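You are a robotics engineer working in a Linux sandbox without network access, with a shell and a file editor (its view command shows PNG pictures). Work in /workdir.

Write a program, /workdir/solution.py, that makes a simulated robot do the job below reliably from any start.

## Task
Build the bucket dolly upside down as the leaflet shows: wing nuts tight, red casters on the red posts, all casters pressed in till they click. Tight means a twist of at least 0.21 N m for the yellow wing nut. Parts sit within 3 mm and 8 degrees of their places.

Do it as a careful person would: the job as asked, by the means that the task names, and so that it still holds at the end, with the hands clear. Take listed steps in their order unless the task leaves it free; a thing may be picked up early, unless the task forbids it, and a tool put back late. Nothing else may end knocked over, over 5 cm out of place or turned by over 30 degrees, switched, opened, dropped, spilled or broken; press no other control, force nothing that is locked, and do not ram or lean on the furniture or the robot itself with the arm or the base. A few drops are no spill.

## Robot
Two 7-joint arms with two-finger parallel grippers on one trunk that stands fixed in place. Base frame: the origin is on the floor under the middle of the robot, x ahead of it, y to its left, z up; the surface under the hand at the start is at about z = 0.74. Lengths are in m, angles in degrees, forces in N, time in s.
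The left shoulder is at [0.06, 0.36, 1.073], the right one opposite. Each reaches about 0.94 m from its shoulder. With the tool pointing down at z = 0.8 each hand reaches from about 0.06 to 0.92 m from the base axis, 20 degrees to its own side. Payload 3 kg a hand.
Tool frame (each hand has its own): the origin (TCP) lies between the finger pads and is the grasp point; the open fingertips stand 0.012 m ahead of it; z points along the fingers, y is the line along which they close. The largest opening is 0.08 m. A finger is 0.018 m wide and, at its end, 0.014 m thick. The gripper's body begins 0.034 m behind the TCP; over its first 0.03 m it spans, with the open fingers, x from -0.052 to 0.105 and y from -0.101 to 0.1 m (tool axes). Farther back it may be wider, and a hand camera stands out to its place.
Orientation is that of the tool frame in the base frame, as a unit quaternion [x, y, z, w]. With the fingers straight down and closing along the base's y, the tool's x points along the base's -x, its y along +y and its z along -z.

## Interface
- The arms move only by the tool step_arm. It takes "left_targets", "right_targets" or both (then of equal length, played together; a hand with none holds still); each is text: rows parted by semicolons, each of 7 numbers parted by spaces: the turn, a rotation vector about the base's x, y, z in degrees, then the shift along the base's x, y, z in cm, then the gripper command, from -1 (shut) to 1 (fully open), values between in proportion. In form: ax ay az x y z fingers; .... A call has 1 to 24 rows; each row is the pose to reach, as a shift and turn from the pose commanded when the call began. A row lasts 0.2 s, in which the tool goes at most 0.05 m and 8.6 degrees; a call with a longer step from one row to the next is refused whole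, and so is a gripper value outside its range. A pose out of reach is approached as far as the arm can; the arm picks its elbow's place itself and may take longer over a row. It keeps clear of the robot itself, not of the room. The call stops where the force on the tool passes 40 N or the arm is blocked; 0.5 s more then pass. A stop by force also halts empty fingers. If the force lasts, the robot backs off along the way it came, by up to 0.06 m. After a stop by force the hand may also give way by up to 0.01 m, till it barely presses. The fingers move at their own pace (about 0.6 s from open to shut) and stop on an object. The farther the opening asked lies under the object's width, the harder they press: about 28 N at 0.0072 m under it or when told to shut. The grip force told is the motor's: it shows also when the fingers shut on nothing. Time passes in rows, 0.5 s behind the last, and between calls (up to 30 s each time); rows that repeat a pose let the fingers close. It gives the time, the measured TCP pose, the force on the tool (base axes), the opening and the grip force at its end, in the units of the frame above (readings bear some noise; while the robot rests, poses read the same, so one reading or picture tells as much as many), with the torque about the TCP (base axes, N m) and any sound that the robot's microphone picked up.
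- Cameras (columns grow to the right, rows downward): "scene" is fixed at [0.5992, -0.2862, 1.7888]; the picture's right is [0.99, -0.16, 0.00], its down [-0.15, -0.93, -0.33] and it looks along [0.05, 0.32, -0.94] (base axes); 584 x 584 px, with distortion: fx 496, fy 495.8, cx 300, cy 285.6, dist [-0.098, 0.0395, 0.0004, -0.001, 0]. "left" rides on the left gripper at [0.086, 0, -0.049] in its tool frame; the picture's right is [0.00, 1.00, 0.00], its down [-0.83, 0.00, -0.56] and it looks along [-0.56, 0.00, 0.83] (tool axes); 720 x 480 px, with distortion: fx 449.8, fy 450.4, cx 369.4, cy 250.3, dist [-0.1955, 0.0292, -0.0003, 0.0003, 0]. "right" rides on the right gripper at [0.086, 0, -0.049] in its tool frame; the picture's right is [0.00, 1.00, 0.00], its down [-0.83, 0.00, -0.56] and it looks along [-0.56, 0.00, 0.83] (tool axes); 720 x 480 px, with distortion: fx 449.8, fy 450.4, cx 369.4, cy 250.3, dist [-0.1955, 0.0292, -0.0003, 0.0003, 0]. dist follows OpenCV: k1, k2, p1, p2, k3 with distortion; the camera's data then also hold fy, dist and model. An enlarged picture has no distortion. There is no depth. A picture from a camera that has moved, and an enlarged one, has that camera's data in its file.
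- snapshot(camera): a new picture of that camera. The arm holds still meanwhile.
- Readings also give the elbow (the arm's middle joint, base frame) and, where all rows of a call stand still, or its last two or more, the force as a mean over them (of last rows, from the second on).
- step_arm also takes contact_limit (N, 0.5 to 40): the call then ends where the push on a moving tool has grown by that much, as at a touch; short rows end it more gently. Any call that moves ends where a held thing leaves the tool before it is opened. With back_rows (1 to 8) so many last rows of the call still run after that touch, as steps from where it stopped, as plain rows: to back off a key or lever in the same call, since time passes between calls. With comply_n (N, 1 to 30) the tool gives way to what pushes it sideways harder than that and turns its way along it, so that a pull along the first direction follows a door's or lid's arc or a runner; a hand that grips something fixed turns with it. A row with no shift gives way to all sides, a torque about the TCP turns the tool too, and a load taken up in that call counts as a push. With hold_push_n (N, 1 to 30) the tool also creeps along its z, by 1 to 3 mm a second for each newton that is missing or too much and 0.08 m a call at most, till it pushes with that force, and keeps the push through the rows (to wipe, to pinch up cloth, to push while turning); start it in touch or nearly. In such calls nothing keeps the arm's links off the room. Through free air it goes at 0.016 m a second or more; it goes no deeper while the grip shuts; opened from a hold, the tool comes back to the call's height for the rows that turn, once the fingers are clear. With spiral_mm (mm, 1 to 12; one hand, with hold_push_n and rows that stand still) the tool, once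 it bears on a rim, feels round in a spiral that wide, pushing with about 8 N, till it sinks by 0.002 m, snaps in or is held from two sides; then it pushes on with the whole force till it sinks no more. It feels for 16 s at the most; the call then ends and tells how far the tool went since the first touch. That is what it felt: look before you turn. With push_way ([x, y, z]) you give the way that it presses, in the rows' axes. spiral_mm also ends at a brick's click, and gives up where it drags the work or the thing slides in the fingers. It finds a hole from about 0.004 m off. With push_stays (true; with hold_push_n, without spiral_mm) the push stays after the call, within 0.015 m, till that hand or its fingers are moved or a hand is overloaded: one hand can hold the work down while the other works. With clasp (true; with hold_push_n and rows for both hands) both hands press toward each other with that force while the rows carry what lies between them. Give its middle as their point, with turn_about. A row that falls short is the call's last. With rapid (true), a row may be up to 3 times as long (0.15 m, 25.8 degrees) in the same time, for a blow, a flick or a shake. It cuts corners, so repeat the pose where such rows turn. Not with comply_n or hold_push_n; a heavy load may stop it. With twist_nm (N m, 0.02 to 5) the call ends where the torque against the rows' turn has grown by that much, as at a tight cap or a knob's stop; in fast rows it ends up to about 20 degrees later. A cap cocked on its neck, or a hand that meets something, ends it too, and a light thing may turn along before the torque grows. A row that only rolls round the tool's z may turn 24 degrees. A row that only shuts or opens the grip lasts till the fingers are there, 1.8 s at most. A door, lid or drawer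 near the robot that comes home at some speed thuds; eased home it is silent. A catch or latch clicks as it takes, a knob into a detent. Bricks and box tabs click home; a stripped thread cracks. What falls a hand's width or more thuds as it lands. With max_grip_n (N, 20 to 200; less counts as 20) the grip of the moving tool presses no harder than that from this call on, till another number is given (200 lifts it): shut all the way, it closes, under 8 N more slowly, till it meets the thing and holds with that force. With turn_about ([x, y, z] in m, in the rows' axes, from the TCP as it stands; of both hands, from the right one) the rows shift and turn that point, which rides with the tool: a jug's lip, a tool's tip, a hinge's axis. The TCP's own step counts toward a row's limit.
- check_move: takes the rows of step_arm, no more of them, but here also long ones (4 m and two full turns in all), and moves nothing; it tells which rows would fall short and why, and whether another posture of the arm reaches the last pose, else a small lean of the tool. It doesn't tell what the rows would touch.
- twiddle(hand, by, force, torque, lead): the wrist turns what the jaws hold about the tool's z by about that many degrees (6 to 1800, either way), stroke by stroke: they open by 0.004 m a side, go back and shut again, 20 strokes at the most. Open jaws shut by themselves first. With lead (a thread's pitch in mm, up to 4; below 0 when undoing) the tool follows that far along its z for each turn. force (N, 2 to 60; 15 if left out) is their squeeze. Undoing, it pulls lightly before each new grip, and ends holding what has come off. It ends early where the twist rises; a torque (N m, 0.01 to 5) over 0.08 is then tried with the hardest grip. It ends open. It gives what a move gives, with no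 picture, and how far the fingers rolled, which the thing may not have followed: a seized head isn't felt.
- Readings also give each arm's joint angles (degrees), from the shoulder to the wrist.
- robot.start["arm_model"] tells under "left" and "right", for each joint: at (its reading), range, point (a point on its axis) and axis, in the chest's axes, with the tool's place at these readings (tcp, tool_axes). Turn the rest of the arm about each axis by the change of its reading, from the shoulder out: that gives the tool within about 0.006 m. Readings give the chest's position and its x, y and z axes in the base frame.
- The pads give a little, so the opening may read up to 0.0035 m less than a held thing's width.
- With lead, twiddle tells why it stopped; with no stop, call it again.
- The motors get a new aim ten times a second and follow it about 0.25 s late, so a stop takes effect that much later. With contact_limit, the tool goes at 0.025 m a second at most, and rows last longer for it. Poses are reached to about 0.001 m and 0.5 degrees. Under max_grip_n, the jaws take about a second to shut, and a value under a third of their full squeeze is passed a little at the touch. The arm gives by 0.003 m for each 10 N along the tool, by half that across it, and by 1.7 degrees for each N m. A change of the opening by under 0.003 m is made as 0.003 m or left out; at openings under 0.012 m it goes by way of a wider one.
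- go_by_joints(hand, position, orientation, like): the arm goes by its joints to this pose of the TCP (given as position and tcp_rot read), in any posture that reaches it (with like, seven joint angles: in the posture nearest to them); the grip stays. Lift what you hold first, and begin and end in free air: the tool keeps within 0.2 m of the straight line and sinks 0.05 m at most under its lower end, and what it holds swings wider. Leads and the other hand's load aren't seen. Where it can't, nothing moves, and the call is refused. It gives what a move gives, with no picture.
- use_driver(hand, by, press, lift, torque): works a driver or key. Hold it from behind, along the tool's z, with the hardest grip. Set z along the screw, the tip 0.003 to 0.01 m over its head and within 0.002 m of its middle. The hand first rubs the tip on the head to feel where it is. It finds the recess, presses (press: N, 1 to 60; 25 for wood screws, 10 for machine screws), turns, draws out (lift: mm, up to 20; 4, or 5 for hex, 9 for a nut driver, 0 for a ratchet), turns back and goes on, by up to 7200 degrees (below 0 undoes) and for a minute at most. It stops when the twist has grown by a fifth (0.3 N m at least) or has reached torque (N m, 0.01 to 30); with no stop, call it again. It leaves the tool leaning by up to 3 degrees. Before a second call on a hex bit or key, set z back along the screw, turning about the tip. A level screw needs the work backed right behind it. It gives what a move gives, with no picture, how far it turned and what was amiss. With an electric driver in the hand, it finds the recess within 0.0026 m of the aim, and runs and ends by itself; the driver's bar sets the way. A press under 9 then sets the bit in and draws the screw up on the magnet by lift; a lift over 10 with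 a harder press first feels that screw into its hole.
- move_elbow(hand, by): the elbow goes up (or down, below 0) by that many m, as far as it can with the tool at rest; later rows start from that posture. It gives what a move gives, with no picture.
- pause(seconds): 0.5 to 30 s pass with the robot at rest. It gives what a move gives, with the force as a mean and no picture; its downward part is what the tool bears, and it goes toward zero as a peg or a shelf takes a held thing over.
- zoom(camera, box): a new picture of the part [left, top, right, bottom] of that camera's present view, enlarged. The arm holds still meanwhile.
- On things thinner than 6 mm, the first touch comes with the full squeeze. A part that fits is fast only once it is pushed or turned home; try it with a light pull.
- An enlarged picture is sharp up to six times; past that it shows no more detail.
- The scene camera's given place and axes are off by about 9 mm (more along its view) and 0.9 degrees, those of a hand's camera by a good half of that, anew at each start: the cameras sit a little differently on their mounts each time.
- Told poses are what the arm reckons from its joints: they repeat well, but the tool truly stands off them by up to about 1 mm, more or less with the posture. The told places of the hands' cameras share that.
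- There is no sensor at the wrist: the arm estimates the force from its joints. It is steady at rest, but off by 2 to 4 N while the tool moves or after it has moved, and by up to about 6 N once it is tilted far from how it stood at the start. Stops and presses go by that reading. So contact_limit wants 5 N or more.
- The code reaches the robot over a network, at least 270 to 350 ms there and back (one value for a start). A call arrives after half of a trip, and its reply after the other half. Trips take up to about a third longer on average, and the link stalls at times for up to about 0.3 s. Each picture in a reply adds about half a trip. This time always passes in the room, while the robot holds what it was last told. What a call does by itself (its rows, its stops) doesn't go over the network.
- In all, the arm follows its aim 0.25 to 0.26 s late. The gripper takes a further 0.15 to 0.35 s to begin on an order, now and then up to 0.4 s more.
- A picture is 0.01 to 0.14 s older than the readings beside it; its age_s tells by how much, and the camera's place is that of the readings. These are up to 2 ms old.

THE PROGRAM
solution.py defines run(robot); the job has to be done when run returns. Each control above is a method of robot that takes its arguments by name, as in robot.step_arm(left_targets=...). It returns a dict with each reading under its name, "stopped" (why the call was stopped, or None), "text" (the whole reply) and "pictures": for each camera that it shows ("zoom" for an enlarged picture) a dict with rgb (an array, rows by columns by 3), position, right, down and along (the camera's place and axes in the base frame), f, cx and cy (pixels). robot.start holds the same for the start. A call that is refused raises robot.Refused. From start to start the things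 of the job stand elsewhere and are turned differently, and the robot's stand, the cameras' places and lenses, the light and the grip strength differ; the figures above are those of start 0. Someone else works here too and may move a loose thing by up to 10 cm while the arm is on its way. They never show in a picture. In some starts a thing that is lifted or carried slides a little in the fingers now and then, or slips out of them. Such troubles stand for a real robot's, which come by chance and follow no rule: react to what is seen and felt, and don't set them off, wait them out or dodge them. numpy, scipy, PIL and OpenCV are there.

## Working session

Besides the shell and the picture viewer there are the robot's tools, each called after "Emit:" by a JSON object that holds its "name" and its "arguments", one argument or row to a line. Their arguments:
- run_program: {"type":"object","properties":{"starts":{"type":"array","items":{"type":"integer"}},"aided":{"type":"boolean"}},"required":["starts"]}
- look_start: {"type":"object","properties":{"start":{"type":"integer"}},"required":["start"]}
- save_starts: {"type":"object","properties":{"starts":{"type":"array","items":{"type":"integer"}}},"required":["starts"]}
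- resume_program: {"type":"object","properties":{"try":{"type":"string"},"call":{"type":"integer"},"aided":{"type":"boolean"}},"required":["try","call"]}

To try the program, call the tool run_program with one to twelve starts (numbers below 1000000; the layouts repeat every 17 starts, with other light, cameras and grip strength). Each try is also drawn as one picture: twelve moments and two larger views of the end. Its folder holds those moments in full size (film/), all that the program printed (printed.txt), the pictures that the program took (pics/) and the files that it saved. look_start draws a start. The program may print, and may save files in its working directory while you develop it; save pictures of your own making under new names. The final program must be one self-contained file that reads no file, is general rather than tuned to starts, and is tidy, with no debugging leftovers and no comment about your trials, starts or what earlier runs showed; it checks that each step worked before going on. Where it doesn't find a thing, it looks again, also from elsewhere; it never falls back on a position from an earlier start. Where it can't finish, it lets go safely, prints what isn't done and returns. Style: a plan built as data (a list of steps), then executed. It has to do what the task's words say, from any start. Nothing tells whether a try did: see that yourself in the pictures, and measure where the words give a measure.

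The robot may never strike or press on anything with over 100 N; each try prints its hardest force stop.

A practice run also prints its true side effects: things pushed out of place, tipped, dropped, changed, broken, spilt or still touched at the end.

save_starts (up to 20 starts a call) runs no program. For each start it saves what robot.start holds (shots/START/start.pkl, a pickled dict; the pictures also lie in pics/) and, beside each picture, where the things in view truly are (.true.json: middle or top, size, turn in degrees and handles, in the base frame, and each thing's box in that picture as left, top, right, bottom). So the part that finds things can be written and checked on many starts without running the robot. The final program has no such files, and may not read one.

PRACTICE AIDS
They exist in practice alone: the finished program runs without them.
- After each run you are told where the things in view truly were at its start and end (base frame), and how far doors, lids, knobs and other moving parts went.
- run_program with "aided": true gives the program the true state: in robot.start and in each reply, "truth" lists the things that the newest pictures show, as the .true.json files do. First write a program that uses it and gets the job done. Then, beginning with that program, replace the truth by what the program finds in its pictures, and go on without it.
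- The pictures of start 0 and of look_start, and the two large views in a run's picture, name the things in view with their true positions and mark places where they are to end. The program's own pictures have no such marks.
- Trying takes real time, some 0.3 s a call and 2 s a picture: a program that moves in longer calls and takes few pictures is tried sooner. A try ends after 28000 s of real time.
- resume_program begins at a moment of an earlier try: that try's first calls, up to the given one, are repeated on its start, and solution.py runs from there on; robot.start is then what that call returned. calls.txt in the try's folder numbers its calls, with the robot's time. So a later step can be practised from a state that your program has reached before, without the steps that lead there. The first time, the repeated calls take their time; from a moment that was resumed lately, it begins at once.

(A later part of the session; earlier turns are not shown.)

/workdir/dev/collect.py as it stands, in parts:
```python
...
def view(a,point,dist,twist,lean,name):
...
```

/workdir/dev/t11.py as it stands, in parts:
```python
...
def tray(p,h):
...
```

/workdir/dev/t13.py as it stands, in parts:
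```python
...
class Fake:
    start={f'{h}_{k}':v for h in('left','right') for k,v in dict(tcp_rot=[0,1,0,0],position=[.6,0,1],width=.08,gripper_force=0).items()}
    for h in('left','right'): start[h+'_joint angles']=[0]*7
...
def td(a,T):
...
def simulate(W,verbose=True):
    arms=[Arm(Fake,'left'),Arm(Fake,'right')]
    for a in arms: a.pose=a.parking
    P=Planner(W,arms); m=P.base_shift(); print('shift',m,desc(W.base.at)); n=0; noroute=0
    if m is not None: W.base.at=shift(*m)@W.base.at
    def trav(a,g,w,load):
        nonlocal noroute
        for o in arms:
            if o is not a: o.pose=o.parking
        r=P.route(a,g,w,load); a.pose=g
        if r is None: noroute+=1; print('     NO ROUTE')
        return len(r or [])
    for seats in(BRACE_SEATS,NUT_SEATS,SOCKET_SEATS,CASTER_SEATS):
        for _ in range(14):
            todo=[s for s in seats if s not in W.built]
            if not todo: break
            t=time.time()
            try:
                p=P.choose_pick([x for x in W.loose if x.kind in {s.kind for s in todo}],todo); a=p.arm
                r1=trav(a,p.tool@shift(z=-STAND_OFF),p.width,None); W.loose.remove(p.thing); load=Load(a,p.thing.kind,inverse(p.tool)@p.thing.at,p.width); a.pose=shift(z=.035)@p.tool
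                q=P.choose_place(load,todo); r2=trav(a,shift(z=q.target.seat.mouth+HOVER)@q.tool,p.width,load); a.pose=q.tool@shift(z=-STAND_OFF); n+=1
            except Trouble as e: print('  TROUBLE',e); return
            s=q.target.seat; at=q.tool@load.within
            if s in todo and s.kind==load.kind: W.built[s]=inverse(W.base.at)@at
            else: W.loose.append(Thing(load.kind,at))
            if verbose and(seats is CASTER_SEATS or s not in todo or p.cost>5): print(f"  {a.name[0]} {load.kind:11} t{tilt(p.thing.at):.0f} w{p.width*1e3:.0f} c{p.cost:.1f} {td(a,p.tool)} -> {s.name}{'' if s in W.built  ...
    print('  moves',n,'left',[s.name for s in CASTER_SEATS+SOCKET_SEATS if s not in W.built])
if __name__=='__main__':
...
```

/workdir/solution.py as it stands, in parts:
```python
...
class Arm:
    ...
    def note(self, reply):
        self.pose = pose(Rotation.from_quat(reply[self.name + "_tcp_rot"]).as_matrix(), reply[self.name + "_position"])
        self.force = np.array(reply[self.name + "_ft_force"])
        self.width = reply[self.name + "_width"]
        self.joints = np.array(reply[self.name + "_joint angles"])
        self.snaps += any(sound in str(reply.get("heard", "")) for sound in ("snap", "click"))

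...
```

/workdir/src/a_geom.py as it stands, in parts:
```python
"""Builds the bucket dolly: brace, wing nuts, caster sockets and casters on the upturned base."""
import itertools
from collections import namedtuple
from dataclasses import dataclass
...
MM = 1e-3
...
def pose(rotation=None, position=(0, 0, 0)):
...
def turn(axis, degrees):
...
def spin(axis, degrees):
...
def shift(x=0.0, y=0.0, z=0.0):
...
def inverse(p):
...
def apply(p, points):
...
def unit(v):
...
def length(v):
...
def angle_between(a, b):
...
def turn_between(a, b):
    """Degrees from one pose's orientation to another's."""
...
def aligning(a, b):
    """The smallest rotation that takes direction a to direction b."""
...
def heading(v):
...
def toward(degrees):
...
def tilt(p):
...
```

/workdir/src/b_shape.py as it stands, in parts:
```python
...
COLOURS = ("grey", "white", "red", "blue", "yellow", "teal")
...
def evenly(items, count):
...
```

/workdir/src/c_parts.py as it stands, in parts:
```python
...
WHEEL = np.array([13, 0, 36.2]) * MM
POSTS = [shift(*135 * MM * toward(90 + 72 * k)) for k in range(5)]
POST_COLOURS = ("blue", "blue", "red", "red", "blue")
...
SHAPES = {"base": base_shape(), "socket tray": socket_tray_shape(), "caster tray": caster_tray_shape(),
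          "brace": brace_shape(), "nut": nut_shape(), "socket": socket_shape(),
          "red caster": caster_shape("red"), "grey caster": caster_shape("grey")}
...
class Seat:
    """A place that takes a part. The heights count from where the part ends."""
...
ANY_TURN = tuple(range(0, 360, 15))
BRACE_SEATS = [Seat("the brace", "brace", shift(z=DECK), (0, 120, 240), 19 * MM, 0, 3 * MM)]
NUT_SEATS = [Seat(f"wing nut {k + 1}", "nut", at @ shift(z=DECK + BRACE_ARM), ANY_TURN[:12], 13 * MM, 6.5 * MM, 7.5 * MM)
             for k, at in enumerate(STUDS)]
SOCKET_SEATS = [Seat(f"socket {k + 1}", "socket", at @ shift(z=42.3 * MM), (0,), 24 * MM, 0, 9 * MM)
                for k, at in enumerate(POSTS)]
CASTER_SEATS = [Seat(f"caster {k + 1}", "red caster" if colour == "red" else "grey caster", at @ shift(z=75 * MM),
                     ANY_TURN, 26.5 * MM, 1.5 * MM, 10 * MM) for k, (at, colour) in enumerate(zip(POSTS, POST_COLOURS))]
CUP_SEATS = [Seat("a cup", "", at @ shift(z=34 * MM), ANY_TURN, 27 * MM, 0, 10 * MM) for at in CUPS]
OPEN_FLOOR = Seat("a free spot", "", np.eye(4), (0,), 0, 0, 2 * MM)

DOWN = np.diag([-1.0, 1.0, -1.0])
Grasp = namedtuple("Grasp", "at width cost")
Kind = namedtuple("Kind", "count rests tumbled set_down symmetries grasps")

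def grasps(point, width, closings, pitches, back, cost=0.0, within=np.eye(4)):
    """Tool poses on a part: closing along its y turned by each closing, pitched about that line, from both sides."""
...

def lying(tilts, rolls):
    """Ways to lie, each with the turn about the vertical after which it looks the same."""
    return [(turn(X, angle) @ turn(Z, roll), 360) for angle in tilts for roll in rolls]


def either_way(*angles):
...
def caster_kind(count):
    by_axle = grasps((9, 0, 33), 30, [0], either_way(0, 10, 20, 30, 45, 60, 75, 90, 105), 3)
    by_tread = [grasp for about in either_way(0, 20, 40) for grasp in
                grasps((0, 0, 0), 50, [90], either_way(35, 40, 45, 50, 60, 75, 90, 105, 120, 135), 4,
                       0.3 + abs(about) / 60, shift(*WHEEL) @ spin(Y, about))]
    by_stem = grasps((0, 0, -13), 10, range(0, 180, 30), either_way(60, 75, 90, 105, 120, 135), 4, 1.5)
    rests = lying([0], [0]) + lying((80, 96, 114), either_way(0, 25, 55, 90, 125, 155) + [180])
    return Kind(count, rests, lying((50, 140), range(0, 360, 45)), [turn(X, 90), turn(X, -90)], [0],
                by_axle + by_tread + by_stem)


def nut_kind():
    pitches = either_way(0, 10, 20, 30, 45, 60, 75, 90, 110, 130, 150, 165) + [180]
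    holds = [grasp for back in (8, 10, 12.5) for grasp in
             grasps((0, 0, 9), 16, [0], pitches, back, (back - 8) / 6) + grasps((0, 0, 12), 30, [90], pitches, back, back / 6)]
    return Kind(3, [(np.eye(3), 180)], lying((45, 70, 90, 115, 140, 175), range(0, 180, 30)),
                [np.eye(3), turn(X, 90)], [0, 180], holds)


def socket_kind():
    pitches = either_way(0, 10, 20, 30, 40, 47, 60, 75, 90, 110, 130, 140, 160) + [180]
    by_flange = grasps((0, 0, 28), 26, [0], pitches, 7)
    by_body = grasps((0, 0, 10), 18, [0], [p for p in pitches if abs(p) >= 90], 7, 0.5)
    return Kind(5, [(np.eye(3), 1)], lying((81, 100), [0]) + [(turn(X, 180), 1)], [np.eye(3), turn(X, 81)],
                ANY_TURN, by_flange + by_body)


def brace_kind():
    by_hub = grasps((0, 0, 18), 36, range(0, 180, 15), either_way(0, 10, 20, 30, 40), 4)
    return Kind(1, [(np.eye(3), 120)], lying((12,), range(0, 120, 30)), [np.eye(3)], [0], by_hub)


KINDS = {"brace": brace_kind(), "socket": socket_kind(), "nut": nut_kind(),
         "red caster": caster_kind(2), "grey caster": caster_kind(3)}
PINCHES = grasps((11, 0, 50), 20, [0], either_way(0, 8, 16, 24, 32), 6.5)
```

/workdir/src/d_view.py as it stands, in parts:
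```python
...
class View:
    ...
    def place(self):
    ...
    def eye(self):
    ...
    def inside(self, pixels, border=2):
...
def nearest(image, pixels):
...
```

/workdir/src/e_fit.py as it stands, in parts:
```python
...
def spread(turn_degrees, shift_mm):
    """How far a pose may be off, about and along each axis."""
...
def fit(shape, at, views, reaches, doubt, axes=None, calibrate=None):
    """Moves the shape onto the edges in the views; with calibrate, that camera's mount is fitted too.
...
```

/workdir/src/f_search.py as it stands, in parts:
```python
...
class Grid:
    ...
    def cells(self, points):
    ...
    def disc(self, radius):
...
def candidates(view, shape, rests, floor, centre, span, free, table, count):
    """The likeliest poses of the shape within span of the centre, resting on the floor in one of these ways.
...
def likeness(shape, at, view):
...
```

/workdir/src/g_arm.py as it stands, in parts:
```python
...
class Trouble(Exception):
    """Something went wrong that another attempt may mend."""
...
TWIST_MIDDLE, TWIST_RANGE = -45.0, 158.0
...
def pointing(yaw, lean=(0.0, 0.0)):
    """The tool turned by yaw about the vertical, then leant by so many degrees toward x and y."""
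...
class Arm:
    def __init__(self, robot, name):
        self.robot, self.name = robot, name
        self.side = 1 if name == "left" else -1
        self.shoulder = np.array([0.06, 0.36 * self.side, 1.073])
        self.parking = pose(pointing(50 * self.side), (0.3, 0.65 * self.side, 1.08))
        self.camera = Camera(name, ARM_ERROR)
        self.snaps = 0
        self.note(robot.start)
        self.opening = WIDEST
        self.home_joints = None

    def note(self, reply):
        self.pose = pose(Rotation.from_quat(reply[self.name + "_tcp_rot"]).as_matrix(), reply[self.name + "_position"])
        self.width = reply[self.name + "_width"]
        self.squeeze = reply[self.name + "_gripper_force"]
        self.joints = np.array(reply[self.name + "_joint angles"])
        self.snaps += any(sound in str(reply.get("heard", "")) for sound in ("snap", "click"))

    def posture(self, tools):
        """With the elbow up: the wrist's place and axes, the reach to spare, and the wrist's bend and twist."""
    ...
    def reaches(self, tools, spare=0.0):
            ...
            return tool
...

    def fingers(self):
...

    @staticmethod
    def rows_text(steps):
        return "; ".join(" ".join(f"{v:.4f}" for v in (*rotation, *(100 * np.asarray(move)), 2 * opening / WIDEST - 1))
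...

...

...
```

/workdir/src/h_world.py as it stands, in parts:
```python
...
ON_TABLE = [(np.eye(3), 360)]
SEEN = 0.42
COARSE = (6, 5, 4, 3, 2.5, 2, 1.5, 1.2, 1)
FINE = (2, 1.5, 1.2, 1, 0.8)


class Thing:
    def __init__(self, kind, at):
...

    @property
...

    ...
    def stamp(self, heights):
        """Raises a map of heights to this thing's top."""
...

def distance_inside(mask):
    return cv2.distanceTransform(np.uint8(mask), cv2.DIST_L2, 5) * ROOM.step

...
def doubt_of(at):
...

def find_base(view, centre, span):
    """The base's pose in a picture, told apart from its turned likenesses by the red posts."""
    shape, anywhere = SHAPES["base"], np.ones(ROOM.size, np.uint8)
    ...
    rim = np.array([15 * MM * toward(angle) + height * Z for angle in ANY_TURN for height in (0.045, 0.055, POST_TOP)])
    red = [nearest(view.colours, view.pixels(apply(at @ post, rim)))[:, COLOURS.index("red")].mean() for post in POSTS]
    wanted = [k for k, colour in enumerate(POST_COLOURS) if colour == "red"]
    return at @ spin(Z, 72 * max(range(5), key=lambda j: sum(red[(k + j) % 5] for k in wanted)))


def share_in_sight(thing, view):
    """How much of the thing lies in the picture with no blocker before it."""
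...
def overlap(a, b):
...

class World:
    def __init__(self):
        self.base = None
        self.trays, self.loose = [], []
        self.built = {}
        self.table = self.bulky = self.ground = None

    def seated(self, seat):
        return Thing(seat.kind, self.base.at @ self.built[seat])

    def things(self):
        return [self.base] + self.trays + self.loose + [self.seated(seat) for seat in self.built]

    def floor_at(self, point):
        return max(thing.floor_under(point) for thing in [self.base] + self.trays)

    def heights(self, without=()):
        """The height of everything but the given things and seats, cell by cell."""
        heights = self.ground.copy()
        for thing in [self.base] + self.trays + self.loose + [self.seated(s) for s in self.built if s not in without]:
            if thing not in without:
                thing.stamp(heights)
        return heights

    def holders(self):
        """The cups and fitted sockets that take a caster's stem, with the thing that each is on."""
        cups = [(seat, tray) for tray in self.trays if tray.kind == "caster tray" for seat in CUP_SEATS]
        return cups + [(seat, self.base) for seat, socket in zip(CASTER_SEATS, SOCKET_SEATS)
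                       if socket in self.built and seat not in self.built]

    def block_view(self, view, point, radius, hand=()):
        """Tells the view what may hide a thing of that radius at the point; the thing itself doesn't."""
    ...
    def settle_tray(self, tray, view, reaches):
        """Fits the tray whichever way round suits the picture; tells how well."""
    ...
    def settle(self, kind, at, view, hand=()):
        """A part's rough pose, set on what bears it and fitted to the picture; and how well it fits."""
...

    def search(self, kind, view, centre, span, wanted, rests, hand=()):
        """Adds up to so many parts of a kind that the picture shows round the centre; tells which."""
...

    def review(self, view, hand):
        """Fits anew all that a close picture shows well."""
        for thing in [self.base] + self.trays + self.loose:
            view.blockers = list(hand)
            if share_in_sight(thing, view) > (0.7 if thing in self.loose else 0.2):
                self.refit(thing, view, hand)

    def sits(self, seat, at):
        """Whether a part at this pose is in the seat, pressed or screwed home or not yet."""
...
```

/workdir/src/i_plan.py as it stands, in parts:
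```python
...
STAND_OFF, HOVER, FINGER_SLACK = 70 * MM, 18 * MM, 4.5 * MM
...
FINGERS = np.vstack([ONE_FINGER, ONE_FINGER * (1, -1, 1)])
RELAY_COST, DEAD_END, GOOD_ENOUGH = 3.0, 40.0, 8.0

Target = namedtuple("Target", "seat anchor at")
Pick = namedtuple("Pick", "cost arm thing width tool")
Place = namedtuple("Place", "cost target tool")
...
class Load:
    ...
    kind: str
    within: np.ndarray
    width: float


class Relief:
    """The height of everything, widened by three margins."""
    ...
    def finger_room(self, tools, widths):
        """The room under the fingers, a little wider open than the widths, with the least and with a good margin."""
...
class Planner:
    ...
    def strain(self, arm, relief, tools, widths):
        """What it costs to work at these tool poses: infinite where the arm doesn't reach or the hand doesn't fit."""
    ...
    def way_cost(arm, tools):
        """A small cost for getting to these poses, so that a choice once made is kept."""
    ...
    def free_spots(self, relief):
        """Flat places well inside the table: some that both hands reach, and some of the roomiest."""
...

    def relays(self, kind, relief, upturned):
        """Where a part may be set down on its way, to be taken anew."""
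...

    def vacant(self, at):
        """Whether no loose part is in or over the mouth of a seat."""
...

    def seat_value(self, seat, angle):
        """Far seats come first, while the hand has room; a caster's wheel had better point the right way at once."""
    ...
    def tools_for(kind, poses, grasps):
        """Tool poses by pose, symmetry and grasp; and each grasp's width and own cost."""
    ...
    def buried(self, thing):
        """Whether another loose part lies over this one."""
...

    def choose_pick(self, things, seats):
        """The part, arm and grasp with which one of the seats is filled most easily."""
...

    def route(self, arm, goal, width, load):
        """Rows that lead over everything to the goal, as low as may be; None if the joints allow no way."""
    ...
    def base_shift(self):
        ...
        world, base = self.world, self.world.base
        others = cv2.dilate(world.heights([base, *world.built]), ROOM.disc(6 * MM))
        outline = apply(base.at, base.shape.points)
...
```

```bash
cd /workdir; cp -r src /tmp/src_before; python - <<'E'
import re
def sub(f,a,b,n=1):
    s=open(f).read(); assert s.count(a)>=1,(f,a); open(f,'w').write(s.replace(a,b) if n==0 else s.replace(a,b,n))
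f='src/a_geom.py'
sub(f,'import itertools\nfrom collections import namedtuple','import functools\nimport itertools\nfrom collections import Counter, namedtuple')
f='src/c_parts.py'
sub(f,'''OPEN_FLOOR = Seat("a free spot", "", np.eye(4), (0,), 0, 0, 2 * MM)
''','''OPEN_FLOOR = Seat("a free spot", "", np.eye(4), (0,), 0, 0, 2 * MM)
SEATS = BRACE_SEATS + NUT_SEATS + SOCKET_SEATS + CASTER_SEATS
BENEATH = dict(zip(NUT_SEATS + CASTER_SEATS, 3 * BRACE_SEATS + SOCKET_SEATS))
''')
sub(f,'"count rests tumbled set_down symmetries grasps")','"count rests tumbled set_down symmetries grasps spans")')
sub(f,'''def lying(tilts, rolls):''','''def span_of(point, width, closing):
    """A line across a part between two faces that the fingers can pinch."""
    return Grasp(pose(aligning(Y, closing), np.array(point) * MM), width * MM, 0.0)


def lying(tilts, rolls):''')
sub(f,'''    return Kind(count, rests, lying((50, 140), range(0, 360, 45)), [turn(X, 90), turn(X, -90)], [0],
                by_axle + by_tread + by_stem)''','''    spans = ([span_of((9, 0, 33), 30, Y)] + [span_of(WHEEL / MM + 17 * turn(Y, -angle) @ X, 20, Y) for angle in (0, 45, 90, 135)]
             + [span_of((13, y, 36.2), 50, turn(Y, angle) @ X) for y in (-4, 0, 4) for angle in range(-60, 61, 15)]
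             + [span_of((13, y, 30.6), 61.2, Z) for y in (-4, 0, 4)]
             + [span_of((0, 0, z), width, toward(angle)) for z, width in ((4, 32), (-12, 10), (-21, 10)) for angle in ANY_TURN[:12:2]])
    return Kind(count, rests, lying((50, 140), range(0, 360, 45)), [turn(X, 90), turn(X, -90)], [0],
                by_axle + by_tread + by_stem, spans)''')
sub(f,'''    return Kind(3, [(np.eye(3), 180)], lying((45, 70, 90, 115, 140, 175), range(0, 180, 30)),
                [np.eye(3), turn(X, 90)], [0, 180], holds)''','''    spans = [span_of((0, 0, 8), 16, Y), span_of((0, 0, 14), 30, X)] + [span_of((x, 0, 14), 4, Y) for x in (-12, 12)]
    return Kind(3, [(np.eye(3), 180)], lying((45, 70, 90, 115, 140, 175), range(0, 180, 30)),
                [np.eye(3), turn(X, 90)], [0, 180], holds, spans)''')
sub(f,'''    return Kind(5, [(np.eye(3), 1)], lying((81, 100), [0]) + [(turn(X, 180), 1)], [np.eye(3), turn(X, 81)],
                ANY_TURN, by_flange + by_body)''','''    spans = ([span_of((0, 0, z), width, toward(angle)) for z, width in ((28.5, 26), (12, 18)) for angle in ANY_TURN[:12]]
             + [span_of(7 * toward(angle) + 16 * Z, 32, Z) for angle in ANY_TURN[::2]])
    return Kind(5, [(np.eye(3), 1)], lying((81, 100), [0]) + [(turn(X, 180), 1)], [np.eye(3), turn(X, 81)],
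                ANY_TURN, by_flange + by_body, spans)''')
sub(f,'''    return Kind(1, [(np.eye(3), 120)], lying((12,), range(0, 120, 30)), [np.eye(3)], [0], by_hub)''','''    spans = ([span_of((0, 0, 15), 36, toward(angle)) for angle in ANY_TURN[:12]]
             + [span_of(38 * toward(angle + 90) + 3 * Z, 15.4, toward(angle)) for angle in (0, 120, 240)])
    return Kind(1, [(np.eye(3), 120)], lying((12,), range(0, 120, 30)), [np.eye(3)], [0], by_hub, spans)''')
sub(f,'''PINCHES = grasps((11, 0, 50), 20, [0], either_way(0, 8, 16, 24, 32), 6.5)
''','''POST_GRASPS = [grasp for at in POSTS for grasp in grasps((0, 0, 58), 33.6, range(0, 180, 15), either_way(0, 12, 24), 3, 0, at)]
SKEWS = [(np.eye(4), 0)] + [(spin(axis, angle), abs(angle) / 12) for axis, angles in ((X, [15]), (Z, [15, 35]))
                            for angle in either_way(*angles)]
PAD_SPOTS = [(x, z) for x in (-6, 0, 6) for z in (0, 4, 7.5, 10)]


@functools.cache
def makeshift_grasps(kind):
    """Less firm holds for a part that lies awkwardly: at the pads' edges, or askew so that closing turns the part.

    Gives the tool's poses on the part before and after closing, the widths before and after, and the costs."""
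    points, columns = evenly(SHAPES[kind].points, 600), []
    sides = np.array([spin(Y, angle) for angle in range(0, 360, 10)])
    for span, (x, z) in itertools.product(KINDS[kind].spans, PAD_SPOTS):
        spot = shift(-x * MM, 0, -z * MM)
        square, usable = span.at @ sides @ spot, True
        for skew, cost in SKEWS:
            tools = span.at @ sides @ skew @ spot
            u, v, w = np.moveaxis((points - tools[:, None, :3, 3]) @ tools[:, :3, :3], 2, 0)
            between = (np.abs(u) < 10 * MM) & (w < 12.5 * MM)
            low, high = np.where(between, v, 0).min(axis=1), np.where(between, v, 0).max(axis=1)
            if cost == 0:
                usable = (high - low < span.width + MM) & ~((np.abs(u) < 0.025) & (w < -0.03)).any(axis=1)
            tools[:, :3, 3] += (low + high)[:, None] / 2 * tools[:, :3, 1]
            keep = usable & (high - low < 0.073)
            for flip in (np.eye(4), spin(Z, 180)):
                columns.append((tools[keep] @ flip, square[keep] @ flip, np.maximum(high - low, span.width)[keep],
                                np.full(keep.sum(), span.width), np.full(keep.sum(), cost + 2 * (z / 10) ** 2 + abs(x) / 8)))
    return [np.concatenate(column) for column in zip(*columns)]
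''')

f='src/g_arm.py'
sub(f,'''        self.home_joints = None
''','''        self.parked_joints = None
''')
sub(f,'''        self.joints = np''','''        self.force = np.array(reply[self.name + "_ft_force"])
        self.joints = np''')

f='src/h_world.py'
sub(f,'SEEN = 0.42\n','SEEN, SURE = 0.42, 0.62\n')
sub(f,'''def distance_inside(mask):''','''class Seated(Thing):
    """A part that goes where the base goes."""

    def __init__(self, kind, at, base):
        self.base = base
        super().__init__(kind, at)

    @property
    def at(self):
        return self.base.at @ self.on_base

    @at.setter
    def at(self, at):
        self.on_base = inverse(self.base.at) @ at


def distance_inside(mask):''')
sub(f,'''def find_base(view, centre, span):
    """The base's pose in a picture, told apart from its turned likenesses by the red posts."""''','''def find_base(view, centre, span, like=np.eye(4)):
    """The base's pose in a picture, told apart from its turned likenesses by the red posts, else by a former pose."""''')
sub(f,'''    red = [nearest(view.colours, view.pixels(apply(at @ post, rim)))[:, COLOURS.index("red")].mean() for post in POSTS]
    wanted = [k for k, colour in enumerate(POST_COLOURS) if colour == "red"]
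    return at @ spin(Z, 72 * max(range(5), key=lambda j: sum(red[(k + j) % 5] for k in wanted)))
''','''
    def evidence(turned):
        pixels = view.pixels(np.vstack([apply(turned @ post, rim) for post, colour in zip(POSTS, POST_COLOURS) if colour == "red"]))
        red = nearest(view.colours, pixels)[:, COLOURS.index("red")]
        return np.mean((red - 0.15) * view.inside(pixels)) - turn_between(turned, like) / 3600

    return max((at @ spin(Z, 72 * k) for k in range(5)), key=evidence)
''')
s=open(f).read()
a=s.index('class World:'); b=s.index('    def floor_at(')
s=s[:a]+'''class World:
    def __init__(self):
        self.base = None
        self.trays, self.loose, self.phantoms = [], [], []
        self.built = {}
        self.table = self.bulky = self.ground = None

    def parts(self):
        return self.loose + list(self.built.values())

    def things(self):
        return [self.base] + self.trays + self.parts()

    def missing(self, kind):
        return KINDS[kind].count - sum(part.kind == kind for part in self.parts())

    def open_seats(self, kind):
        return [seat for seat in SEATS if seat.kind == kind and seat not in self.built
                and (seat not in BENEATH or BENEATH[seat] in self.built)]

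    def forget(self, part):
        if part in self.loose:
            self.loose.remove(part)
        for seat in [seat for seat, seated in self.built.items() if seated is part]:
            del self.built[seat]

'''+s[b:]
a=s.index('    def heights('); b=s.index('    def block_view(')
s=s[:a]+'''    def heights(self, without=()):
        """The height of everything but the given things, cell by cell."""
        heights = self.ground.copy()
        for thing in self.things():
            if thing not in without:
                thing.stamp(heights)
        return heights

    def holders(self):
        """The cups and fitted sockets that take a caster's stem, with the thing that each is on."""
        cups = [(seat, tray) for tray in self.trays if tray.kind == "caster tray" for seat in CUP_SEATS]
        return cups + [(seat, self.base) for seat in self.open_seats("red caster") + self.open_seats("grey caster")]

'''+s[b:]
a=s.index('    def search('); b=s.index('    def review(')
s=s[:a]+'''    def sightings(self, kind, scan, wanted, rests):
        """What may be parts of a kind that aren't known yet, each with how well it fits the picture."""
        shape = SHAPES[kind]
        free = cv2.erode(self.table, ROOM.disc(4 * MM)) & ~cv2.erode(self.bulky, ROOM.disc(0.03)) & 1
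        for part in self.parts():
            free &= ~cv2.erode(part.outline(scan.view), ROOM.disc(2 * MM))
        rough = candidates(scan.view, shape, rests, scan.centre[2], scan.centre, scan.span, free, self.table,
                           3 + wanted * (2 if len(rests) == 1 else 5))
        return [(quality, Thing(kind, at)) for quality, at in (self.settle(kind, at, scan.view, scan.hand) for at in rough)]

    def distinct(self, sightings, least):
        """The best sightings that overlap neither each other nor a known part; those once disproved count for less."""
        def credit(sighting):
            return sighting[0] - 0.2 * sum(length(sighting[1].core - ghost.core) < 0.01 and ghost.kind == sighting[1].kind
                                           for ghost in self.phantoms)
        chosen = []
        for sighting in sorted(sightings, key=credit, reverse=True):
            if credit(sighting) > least and not any(overlap(sighting[1], other) for other in self.parts() + chosen):
                chosen.append(sighting[1])
        return chosen

    def seek(self, kind, scans, wanted, found=(), enough=SURE):
        """Adds up to so many parts of a kind from the scans, trying their usual ways to lie before the rare ones."""
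        found = list(found)
        for (rests, doubt), scan in itertools.product(((KINDS[kind].rests, 0), (KINDS[kind].tumbled, 0.08)), scans):
            if len(self.distinct(found, enough)) < wanted:
                found += [(quality - doubt, part) for quality, part in self.sightings(kind, scan, wanted, rests)]
        added = self.distinct(found, SEEN)[:wanted]
        self.loose += added
        return added

    def refit(self, thing, view, hand=()):
        """Fits a known thing anew to a close picture; tells how well it shows there."""
        self.block_view(view, thing.core, thing.shape.radius, hand)
        if thing in self.trays:
            return self.settle_tray(thing, view, (4, 3, 2, 1.5))
        doubt = spread((0.02, 0.02, 2), (5, 5, 1)) if thing is self.base else doubt_of(thing.at)
        attempts = [(FINE, doubt, 0), (COARSE, doubt, 0)] + [(COARSE, spread(12, 8), 0.06)] * (thing is not self.base)
        options = [(fit(thing.shape, thing.at, [view], reaches, doubt), handicap) for reaches, doubt, handicap in attempts]
        quality, at = max(((likeness(thing.shape, at, view) - handicap, at) for at, handicap in options), key=lambda pair: pair[0])
        if quality > SEEN:
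            thing.at = at
        return quality

    def in_sight(self, thing, view, hand=()):
        self.block_view(view, thing.core, thing.shape.radius, hand)
        return share_in_sight(thing, view)

'''+s[b:]
a=s.index('    def review('); b=s.index('    def sits(')
s=s[:a]+'''    def review(self, view, hand):
        """Fits anew all that a close picture shows well; tells how well each fits."""
        view.blockers = list(hand)
        shown = [thing for thing in [self.base] + self.trays + self.loose
                 if share_in_sight(thing, view) > (0.7 if thing in self.loose else 0.1 if thing is self.base else 0.3)]
        return {thing: self.refit(thing, view, hand) for thing in shown}

'''+s[b:]
s=s.replace('''class Thing:''','''Scan = namedtuple("Scan", "view centre span hand")


class Thing:''',1).replace('''FINE = (2, 1.5, 1.2, 1, 0.8)


Scan''','''FINE = (2, 1.5, 1.2, 1, 0.8)

Scan''')
open(f,'w').write(s)

f='src/i_plan.py'
s=open(f).read()
s=s.replace('RELAY_COST, DEAD_END, GOOD_ENOUGH = 3.0, 40.0, 8.0','RELAY_COST, MAKESHIFT_COST, DEAD_END, GOOD_ENOUGH = 3.0, 11.0, 40.0, 8.0')
s=s.replace('Pick = namedtuple("Pick", "cost arm thing width tool")','Pick = namedtuple("Pick", "cost arm thing tool opening width within", defaults=[None] * 6)')
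s=s.replace('''    within: np.ndarray
    width: float
''','''    within: np.ndarray
    width: float
    fumbles: int = 0
''')
a=s.index('    def relays('); b=s.index('    def vacant(')
s=s[:a]+'''    def relays(self, kind, relief, rests):
        """Where a part may be set down on its way, to be taken anew."""
        shape, targets = SHAPES[kind], []
        outline = evenly(shape.points, 120)
        for spot, rest in itertools.product(self.free_spots(relief), rests):
            for yaw in ANY_TURN[:1] if kind == "socket" and rest[2, 2] > 0.99 else ANY_TURN:
                at = pose(turn(Z, yaw) @ rest)
                at[:3, 3] = spot - apply(at, shape.middle) * (1, 1, 0) - apply(at, shape.corners)[:, 2].min() * Z
                if relief.wide[ROOM.cells(apply(at, outline))].max() < spot[2] + 2.5 * MM:
                    targets.append(Target(OPEN_FLOOR, None, at))
        if kind.endswith("caster"):
            targets += [Target(seat, anchor, anchor.at @ seat.at @ spin(Z, angle))
                        for seat, anchor in self.world.holders() for angle in seat.turns
                        if seat.kind != kind and self.vacant(anchor.at @ seat.at)]
        return targets

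    @staticmethod
    def rests_for(kind, upturned):
        return KINDS[kind].set_down if upturned or kind.endswith("caster") else KINDS[kind].set_down[:1]

'''+s[b:]
a=s.index('    def seat_value('); b=s.index('    @staticmethod\n    def tools_for(')
s=s[:a]+'''    def seat_value(self, seat):
        """Far casters come first, while the hand has room."""
        point = apply(self.world.base.at, seat.at[:3, 3])
        return 6 * (seat in CASTER_SEATS) * (0.9 - min(length((point - arm.shoulder)[:2]) for arm in self.arms))

    def outlook(self, kind, seats, relief, relays):
        """The targets for a kind of part, the cost that remains at each, and the least cost in all for each arm and grasp."""
        base = self.world.base
        finals = [Target(seat, base, base.at @ seat.at @ spin(Z, angle)) for seat in seats for angle in seat.turns]
        targets = finals + relays
        values = np.array([self.seat_value(final.seat) for final in finals] + [DEAD_END] * len(relays))
        if not targets:
            return targets, values, {arm: np.inf for arm in self.arms}
        tools, widths, own = self.tools_for(kind, [shift(z=t.seat.let_go_at) @ t.at for t in targets], KINDS[kind].grasps)
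        costs = {arm: self.strain(arm, relief, tools, widths).min(axis=1) for arm in self.arms}
        extra = np.array([RELAY_COST + (t.anchor is base) for t in relays])
        for _ in range(4):
            onward = {arm: (costs[arm] + values[:, None]).min(axis=0) for arm in self.arms}
            again = np.min([(costs[arm] + own + onward[arm]).min(axis=1) for arm in self.arms], axis=0)
            values[len(finals):] = np.minimum(again[len(finals):] + extra, DEAD_END)
        return targets, values, onward

'''+s[b:]
a=s.index('    def choose_pick('); b=s.index('    def route(')
s=s[:a]+'''    def cheapest(self, arm, thing, relief, tools, widths, costs):
        """The best of many tool poses on a thing: its cost, and its index into the flattened poses."""
        cost = (self.strain(arm, relief, tools, widths) + self.way_cost(arm, tools) + costs + 3 * thing.misses).ravel()
        return cost.min(), cost.argmin()

    def firm_pick(self, arm, thing, relief, onward):
        tools, widths, own = self.tools_for(thing.kind, [thing.at], KINDS[thing.kind].grasps)
        cost, k = self.cheapest(arm, thing, relief, tools, widths, own + onward + 4 * self.buried(thing))
        tool, width = tools.reshape(-1, 4, 4)[k], widths[k % len(widths)]
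        return Pick(cost, arm, thing, tool, width + 2 * FINGER_SLACK, width, inverse(tool) @ thing.at)

    def makeshift_pick(self, arm, thing, relief, onward):
        tools, shut, extents, widths, own = makeshift_grasps(thing.kind)
        extents = np.maximum(extents - 3 * MM, 4 * MM)
        cost, k = self.cheapest(arm, thing, relief, thing.at @ tools, extents, own + onward + 4 * self.buried(thing))
        return Pick(cost + MAKESHIFT_COST, arm, thing, thing.at @ tools[k], extents[k] + 2 * FINGER_SLACK, widths[k], inverse(shut[k]))

    def choose_pick(self, things):
        """The part, arm and grasp with which a seat is filled most easily."""
        world, picks, onward = self.world, [], {}
        relief, cleared = Relief(world.heights()), Relief(world.heights(things))
        around = {thing: Relief(world.heights([thing])) for thing in things}
        for with_relays in (False, True):
            for kind in sorted({thing.kind for thing in things}):
                rests = self.rests_for(kind, any(tilt(thing.at) > 100 for thing in things))
                relays = self.relays(kind, relief, rests) if with_relays else []
                onward[kind] = self.outlook(kind, world.open_seats(kind), cleared, relays)[2]
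            picks += [self.firm_pick(arm, thing, around[thing], onward[thing.kind][arm]) for thing in things for arm in self.arms]
            if min(pick.cost for pick in picks) < GOOD_ENOUGH:
                break
        if min(pick.cost for pick in picks) > MAKESHIFT_COST + 3:
            picks += [self.makeshift_pick(arm, thing, around[thing], min(np.min(cost) for cost in onward[thing.kind].values()))
                      for thing in things for arm in self.arms]
        best = min(picks, key=lambda pick: pick.cost)
        if best.cost >= DEAD_END:
            raise Trouble(f"no grasp brings the {best.thing.kind} to its seat")
        return best

    def choose_place(self, load, finish):
        """Where the held part goes next (to its seat only with finish), and the tool's pose for the part to end there."""
        world, best = self.world, Place(np.inf, None, None)
        relief, held = Relief(world.heights()), load.arm.pose @ load.within
        seats = [seat for seat in world.open_seats(load.kind) if self.vacant(world.base.at @ seat.at)]
        for rests in ([], self.rests_for(load.kind, angle_between(load.within[:3, 2], -Z) > 60), [held[:3, :3]]):
            targets, values, _ = self.outlook(load.kind, seats, relief, self.relays(load.kind, relief, rests) if rests else [])
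            if targets:
                tools = self.tools_for(load.kind, [t.at for t in targets], [Grasp(inverse(load.within), load.width, 0)])[0][:, :, 0]
                lifted = np.array([shift(z=t.seat.let_go_at) for t in targets])[:, None] @ tools
                values[[not finish and t.seat in seats for t in targets]] = np.inf
                cost = self.strain(load.arm, relief, lifted, load.width) + values[:, None] + self.way_cost(load.arm, tools)
                k = np.unravel_index(cost.argmin(), cost.shape)
                best = min(best, Place(cost[k], targets[k[0]], tools[k]), key=lambda place: place.cost)
            if best.cost < (np.inf if rests else GOOD_ENOUGH):
                return best
        raise Trouble(f"no place takes the {load.kind} as it is held")

    def lowest(self, load, place):
        """How far above its end the part is when it comes to rest or the fingers run out of room."""
        seat = place.target.seat
        heights = np.arange(seat.rests_at + 0.5 * MM, seat.let_go_at, MM)
        tools = np.array([shift(z=height) @ place.tool for height in heights])
        return min(heights[Relief(self.world.heights()).finger_room(tools, load.width)[0] > MM], default=seat.let_go_at)

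    def choose_handle(self, move):
        """The arm and the grasp on a post with which to draw the base along."""
        base = self.world.base
        relief = Relief(self.world.heights([base, *(self.world.built.get(seat) for seat in SOCKET_SEATS)]))
        tools, width = base.at @ np.array([grasp.at for grasp in POST_GRASPS]), POST_GRASPS[0].width
        lever = np.linalg.norm(np.cross(tools[:, :3, 3] - base.core, unit(move))[:, 2:], axis=1)
        pushing = (tools[:, :3, 3] - base.core) @ move < 0
        picks = []
        for arm in self.arms:
            costs = 20 * lever + 3 * pushing + np.where(arm.reaches(shift(*move) @ tools, 2), 0, np.inf)
            cost, k = self.cheapest(arm, base, relief, tools, width, costs)
            picks.append(Pick(cost, arm, base, tools[k], width + 3 * FINGER_SLACK, width))
        return self.feasible(picks, "no post is within reach")

    def choose_touch(self, caster):
        """The arm and the pose at which its shut fingertips bear on top of a caster's wheel."""
        relief, top, picks = Relief(self.world.heights([caster])), apply(caster.at, WHEEL) + 0.025 * Z, []
        rotations = [turn(Z, yaw) @ turn(Y, lean) @ DOWN for yaw in ANY_TURN for lean in either_way(0, 8, 16, 24, 32, 40)]
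        tools = np.array([pose(r, top - r @ (-9 * MM * np.sign(round(r[2, 0], 3)), 0, 12 * MM)) for r in rotations])
        for arm in self.arms:
            cost, k = self.cheapest(arm, caster, relief, tools, 0.0, 0.0)
            picks.append(Pick(cost, arm, caster, tools[k], 0.0))
        return self.feasible(picks, "the caster is out of reach")

    @staticmethod
    def feasible(picks, complaint):
        best = min(picks, key=lambda pick: pick.cost)
        if best.cost == np.inf:
            raise Trouble(complaint)
        return best

    def turning_room(self, nut, point, opening):
        """The arm that can turn farthest with its upright tool at the point over a nut, and its lowest and highest yaw."""
        relief, ranges = Relief(self.world.heights([nut])), []
        for arm in self.arms:
            yaws = heading(point - arm.shoulder) + TWIST_MIDDLE * arm.side + np.arange(-150, 151, 10)
            tools = np.array([pose(pointing(yaw), point) for yaw in yaws])
            labels, count = ndimage.label(np.isfinite(self.strain(arm, relief, tools, opening - 2 * FINGER_SLACK)))
            for run in (yaws[labels == k + 1] for k in range(count)):
                ranges.append((np.ptp(run) + 100 * arm.posture(tools[0]).slack - 30 * self.way_cost(arm, tools).min(), arm, run))
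        if not ranges or np.ptp(max(ranges, key=lambda entry: entry[0])[2]) < 190:
            raise Trouble("no hand has room to turn the nut")
        _, arm, run = max(ranges, key=lambda entry: entry[0])
        return arm, run[0], run[-1]

'''+s[b:]
s=s.replace('world.heights([base, *world.built])','world.heights([base, *world.built.values()])')
open(f,'w').write(s)
E
cd dev; python - <<'E'
s=open('t13.py').read()
s=s.replace("gripper_force=0)","gripper_force=0,ft_force=[0,0,0])")
s=s.replace("P.choose_pick([x for x in W.loose if x.kind in {s.kind for s in todo}],todo)","P.choose_pick([x for x in W.loose if x.kind in {s.kind for s in todo}])").replace("inverse(p.tool)@p.thing.at,p.width","p.within,p.width").replace("P.choose_place(load,todo)","P.choose_place(load,True)").replace("W.built[s]=inverse(W.base.at)@at","W.built[s]=Seated(load.kind,at,W.base)")
s=s.replace("    if m is not None: W.base.at=","    if m is not None: p=P.choose_handle(m); print('  handle',p.arm.name,td(p.arm,p.tool),round(p.cost,1))\n    if m is not None: W.base.at=")
s=s.replace("    print('  moves'","    print('  press',[round(P.choose_touch(W.built[s]).cost,1) for s in CASTER_SEATS if s in W.built])\n    print('  moves'")
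s=s.replace("        for _ in range(14):","        if seats is SOCKET_SEATS: print('  turn',[(r[0].name,round(r[2]-r[1])) for r in(P.turning_room(W.built[s],W.built[s].at[:3,3]+.02*Z,.038) for s in NUT_SEATS)])\n        for _ in range(14):")
s=s.replace("w{p.width*1e3:.0f} ","w{p.width*1e3:.0f}/{p.opening*1e3:.0f} ")
open('t13.py','w').write(s)
E
export OMP_NUM_THREADS=1; (python t13.py 2 7 10 > /tmp/a.txt 2>&1 &) ; python t13.py 5 8 14 > /tmp/b.txt 2>&1; sleep 20; cat /tmp/a.txt /tmp/b.txt
```

```text
start 5
shift [-0.045 -0.01   0.   ] [726.2 -89.8 739.9] yaw -177.84
  handle right (0.60,-0.14) lean 0@66 tw 110 bend 30 sl 219 1.9
  turn [('right', 300), ('left', 300), ('left', 300)]
  r grey caster t0 w30/39 c2.5 (0.60,-0.35) lean 0@141 tw -44 bend 27 sl 262 -> caster 2 c1.6 (0.81,-0.15) lean 0@66 tw -31 bend 63 sl 26 rows 18,16 1s
  r grey caster t90 w10/19 c13.8 (0.83,-0.37) lean 15@78 tw -45 bend 51 sl 39 -> a free spot* c11.7 (0.68,0.16) lean 15@75 tw -1 bend 42 sl 27 rows 6,21 7s
  l grey caster t90 w50/59 c9.5 (0.68,0.21) lean 40@-125 tw 84 bend 70 sl 83 -> caster 1 c6.5 (0.70,-0.23) lean 53@-72 tw -67 bend 23 sl 32 rows 15,20 6s
  r red caster  t88 w61/67 c14.3 (0.69,-0.42) lean 2@14 tw -47 bend 29 sl 173 -> a free spot* c12.1 (0.56,-0.07) lean 0@180 tw -150 bend 29 sl 218 rows 17,24 15s
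  r red caster  t90 w50/59 c7.1 (0.56,-0.06) lean 40@-25 tw -1 bend 34 sl 225 -> caster 3 c5.4 (0.74,0.01) lean 53@76 tw -97 bend 40 sl 92 rows 11,12 1s
  r grey caster t98 w50/56 c16.3 (0.83,-0.42) lean 15@35 tw 73 bend 37 sl 56 -> a free spot* c13.0 (0.57,-0.06) lean 15@120 tw -69 bend 35 sl 208 rows 25,27 7s
  r grey caster t90 w50/59 c8.7 (0.56,-0.06) lean 40@-25 tw -1 bend 34 sl 225 -> caster 5 c6.8 (0.54,-0.15) lean 53@76 tw -127 bend 45 sl 300 rows 8,14 4s
  r red caster  t91 w61/67 c17.2 (0.90,-0.34) lean 17@-9 tw -126 bend 42 sl 10 -> a free spot* c12.9 (0.73,0.16) lean 30@15 tw -91 bend 26 sl 23 rows 16,20 5s
  l red caster  t90 w50/59 c8.9 (0.73,0.17) lean 40@-75 tw 104 bend 38 sl 121 -> caster 4 c5.9 (0.61,0.01) lean 50@-88 tw -85 bend 43 sl 186 rows 15,25 2s
  press [np.float64(1.5), np.float64(1.5), np.float64(1.3), np.float64(0.6), np.float64(1.3)]
  moves 18 left []
start 8
shift [-0.1   0.05  0.  ] [793.8  64.1 739.9] yaw -88.24
  handle left (0.68,0.14) lean 0@155 tw 111 bend 38 sl 144 1.8
  l nut         t0 w4/13 c15.4 (0.78,0.27) lean 10@180 tw 51 bend 62 sl 44 -> wing nut 3 c1.0 (0.69,0.06) lean 10@-178 tw 68 bend 58 sl 79 rows 4,10 4s
  turn [('left', 300), ('left', 300), ('left', 300)]
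  l grey caster t0 w30/39 c2.3 (0.65,-0.20) lean 10@-88 tw -8 bend 55 sl 15 -> caster 5 c1.7 (0.74,-0.02) lean 10@-88 tw -22 bend 53 sl 45 rows 8,7 1s
  r grey caster t0 w30/39 c6.4 (0.84,-0.20) lean 10@89 tw -40 bend 63 sl 11 -> a cup* c4.7 (0.65,-0.20) lean 10@90 tw -46 bend 32 sl 196 rows 18,9 5s
  l grey caster t0 w30/39 c2.6 (0.65,-0.19) lean 10@-90 tw -8 bend 55 sl 16 -> caster 1 c2.1 (0.83,0.11) lean 10@-88 tw -31 bend 65 sl 10 rows 21,18 1s
  r grey caster t89 w50/59 c13.4 (0.82,-0.28) lean 1@9 tw -56 bend 51 sl 38 -> a free spot* c11.5 (0.60,-0.08) lean 0@0 tw 98 bend 29 sl 185 rows 20,22 4s
  l grey caster t90 w50/59 c8.7 (0.60,-0.08) lean 50@15 tw -2 bend 42 sl 128 -> caster 2 c4.8 (0.74,0.25) lean 40@-58 tw -66 bend 33 sl 161 rows 28,18 3s
  r red caster  t90 w50/56 c15.1 (0.75,-0.21) lean 4@-168 tw 51 bend 50 sl 78 -> a free spot* c12.5 (0.61,-0.09) lean 5@45 tw -158 bend 22 sl 197 rows 16,33 5s
  r red caster  t90 w50/59 c7.6 (0.61,-0.09) lean 40@60 tw 91 bend 22 sl 199 -> caster 4 c5.9 (0.58,0.02) lean 50@107 tw -87 bend 54 sl 170 rows 44,29 1s
  r red caster  t90 w50/56 c15.4 (0.83,-0.12) lean 16@-49 tw 74 bend 55 sl 12 -> a free spot* c12.0 (0.61,-0.09) lean 10@60 tw -5 bend 18 sl 203 rows 19,15 3s
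  r red caster  t90 w50/59 c8.0 (0.61,-0.09) lean 40@60 tw 91 bend 22 sl 199 -> caster 3 c6.5 (0.57,0.18) lean 50@122 tw -75 bend 62 sl 70 rows 23,39 1s
  press [np.float64(1.9), np.float64(1.4), np.float64(0.6), np.float64(1.2), np.float64(1.3)]
  moves 18 left []
start 14
shift [-0.11 -0.06  0.  ] [801.4 -93.3 741.1] yaw -91.26
  handle right (0.69,-0.17) lean 0@90 tw 108 bend 38 sl 145 1.8
  turn [('right', 300), ('right', 300), ('right', 300)]
  r grey caster t0 w30/39 c2.1 (0.65,-0.35) lean 0@92 tw -44 bend 31 sl 212 -> caster 1 c1.5 (0.83,-0.17) lean 0@90 tw -29 bend 65 sl 17 rows 6,9 1s
  r red caster  t91 w50/59 c12.6 (0.83,-0.29) lean 2@-121 tw -84 bend 59 sl 19 -> a free spot* c11.6 (0.61,0.03) lean 0@0 tw -45 bend 37 sl 122 rows 6,17 7s
  r red caster  t90 w50/59 c8.0 (0.61,0.03) lean 30@-75 tw -0 bend 63 sl 73 -> caster 3 c7.3 (0.57,-0.08) lean 60@119 tw -98 bend 75 sl 165 rows 5,15 1s
  r grey caster t98 w50/59 c13.2 (0.83,-0.42) lean 21@94 tw 84 bend 68 sl 8 -> a free spot* c10.6 (0.60,0.02) lean 0@0 tw -30 bend 35 sl 137 rows 23,30 7s
  r grey caster t90 w50/59 c6.5 (0.60,0.02) lean 40@-30 tw -7 bend 40 sl 145 -> caster 2 c5.1 (0.72,-0.03) lean 50@104 tw -76 bend 64 sl 69 rows 8,15 1s
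  r red caster  t96 w20/26 c15.1 (0.83,-0.38) lean 4@-3 tw 39 bend 48 sl 44 -> a free spot* c11.9 (0.84,-0.45) lean 4@87 tw -60 bend 60 sl 19 rows 14,12 5s
  r red caster  t96 w30/39 c8.9 (0.84,-0.45) lean 36@-84 tw -26 bend 58 sl 23 -> caster 4 c7.9 (0.58,-0.24) lean 60@104 tw -103 bend 73 sl 204 rows 6,12 3s
  TROUBLE no grasp brings the grey caster to its seat
```

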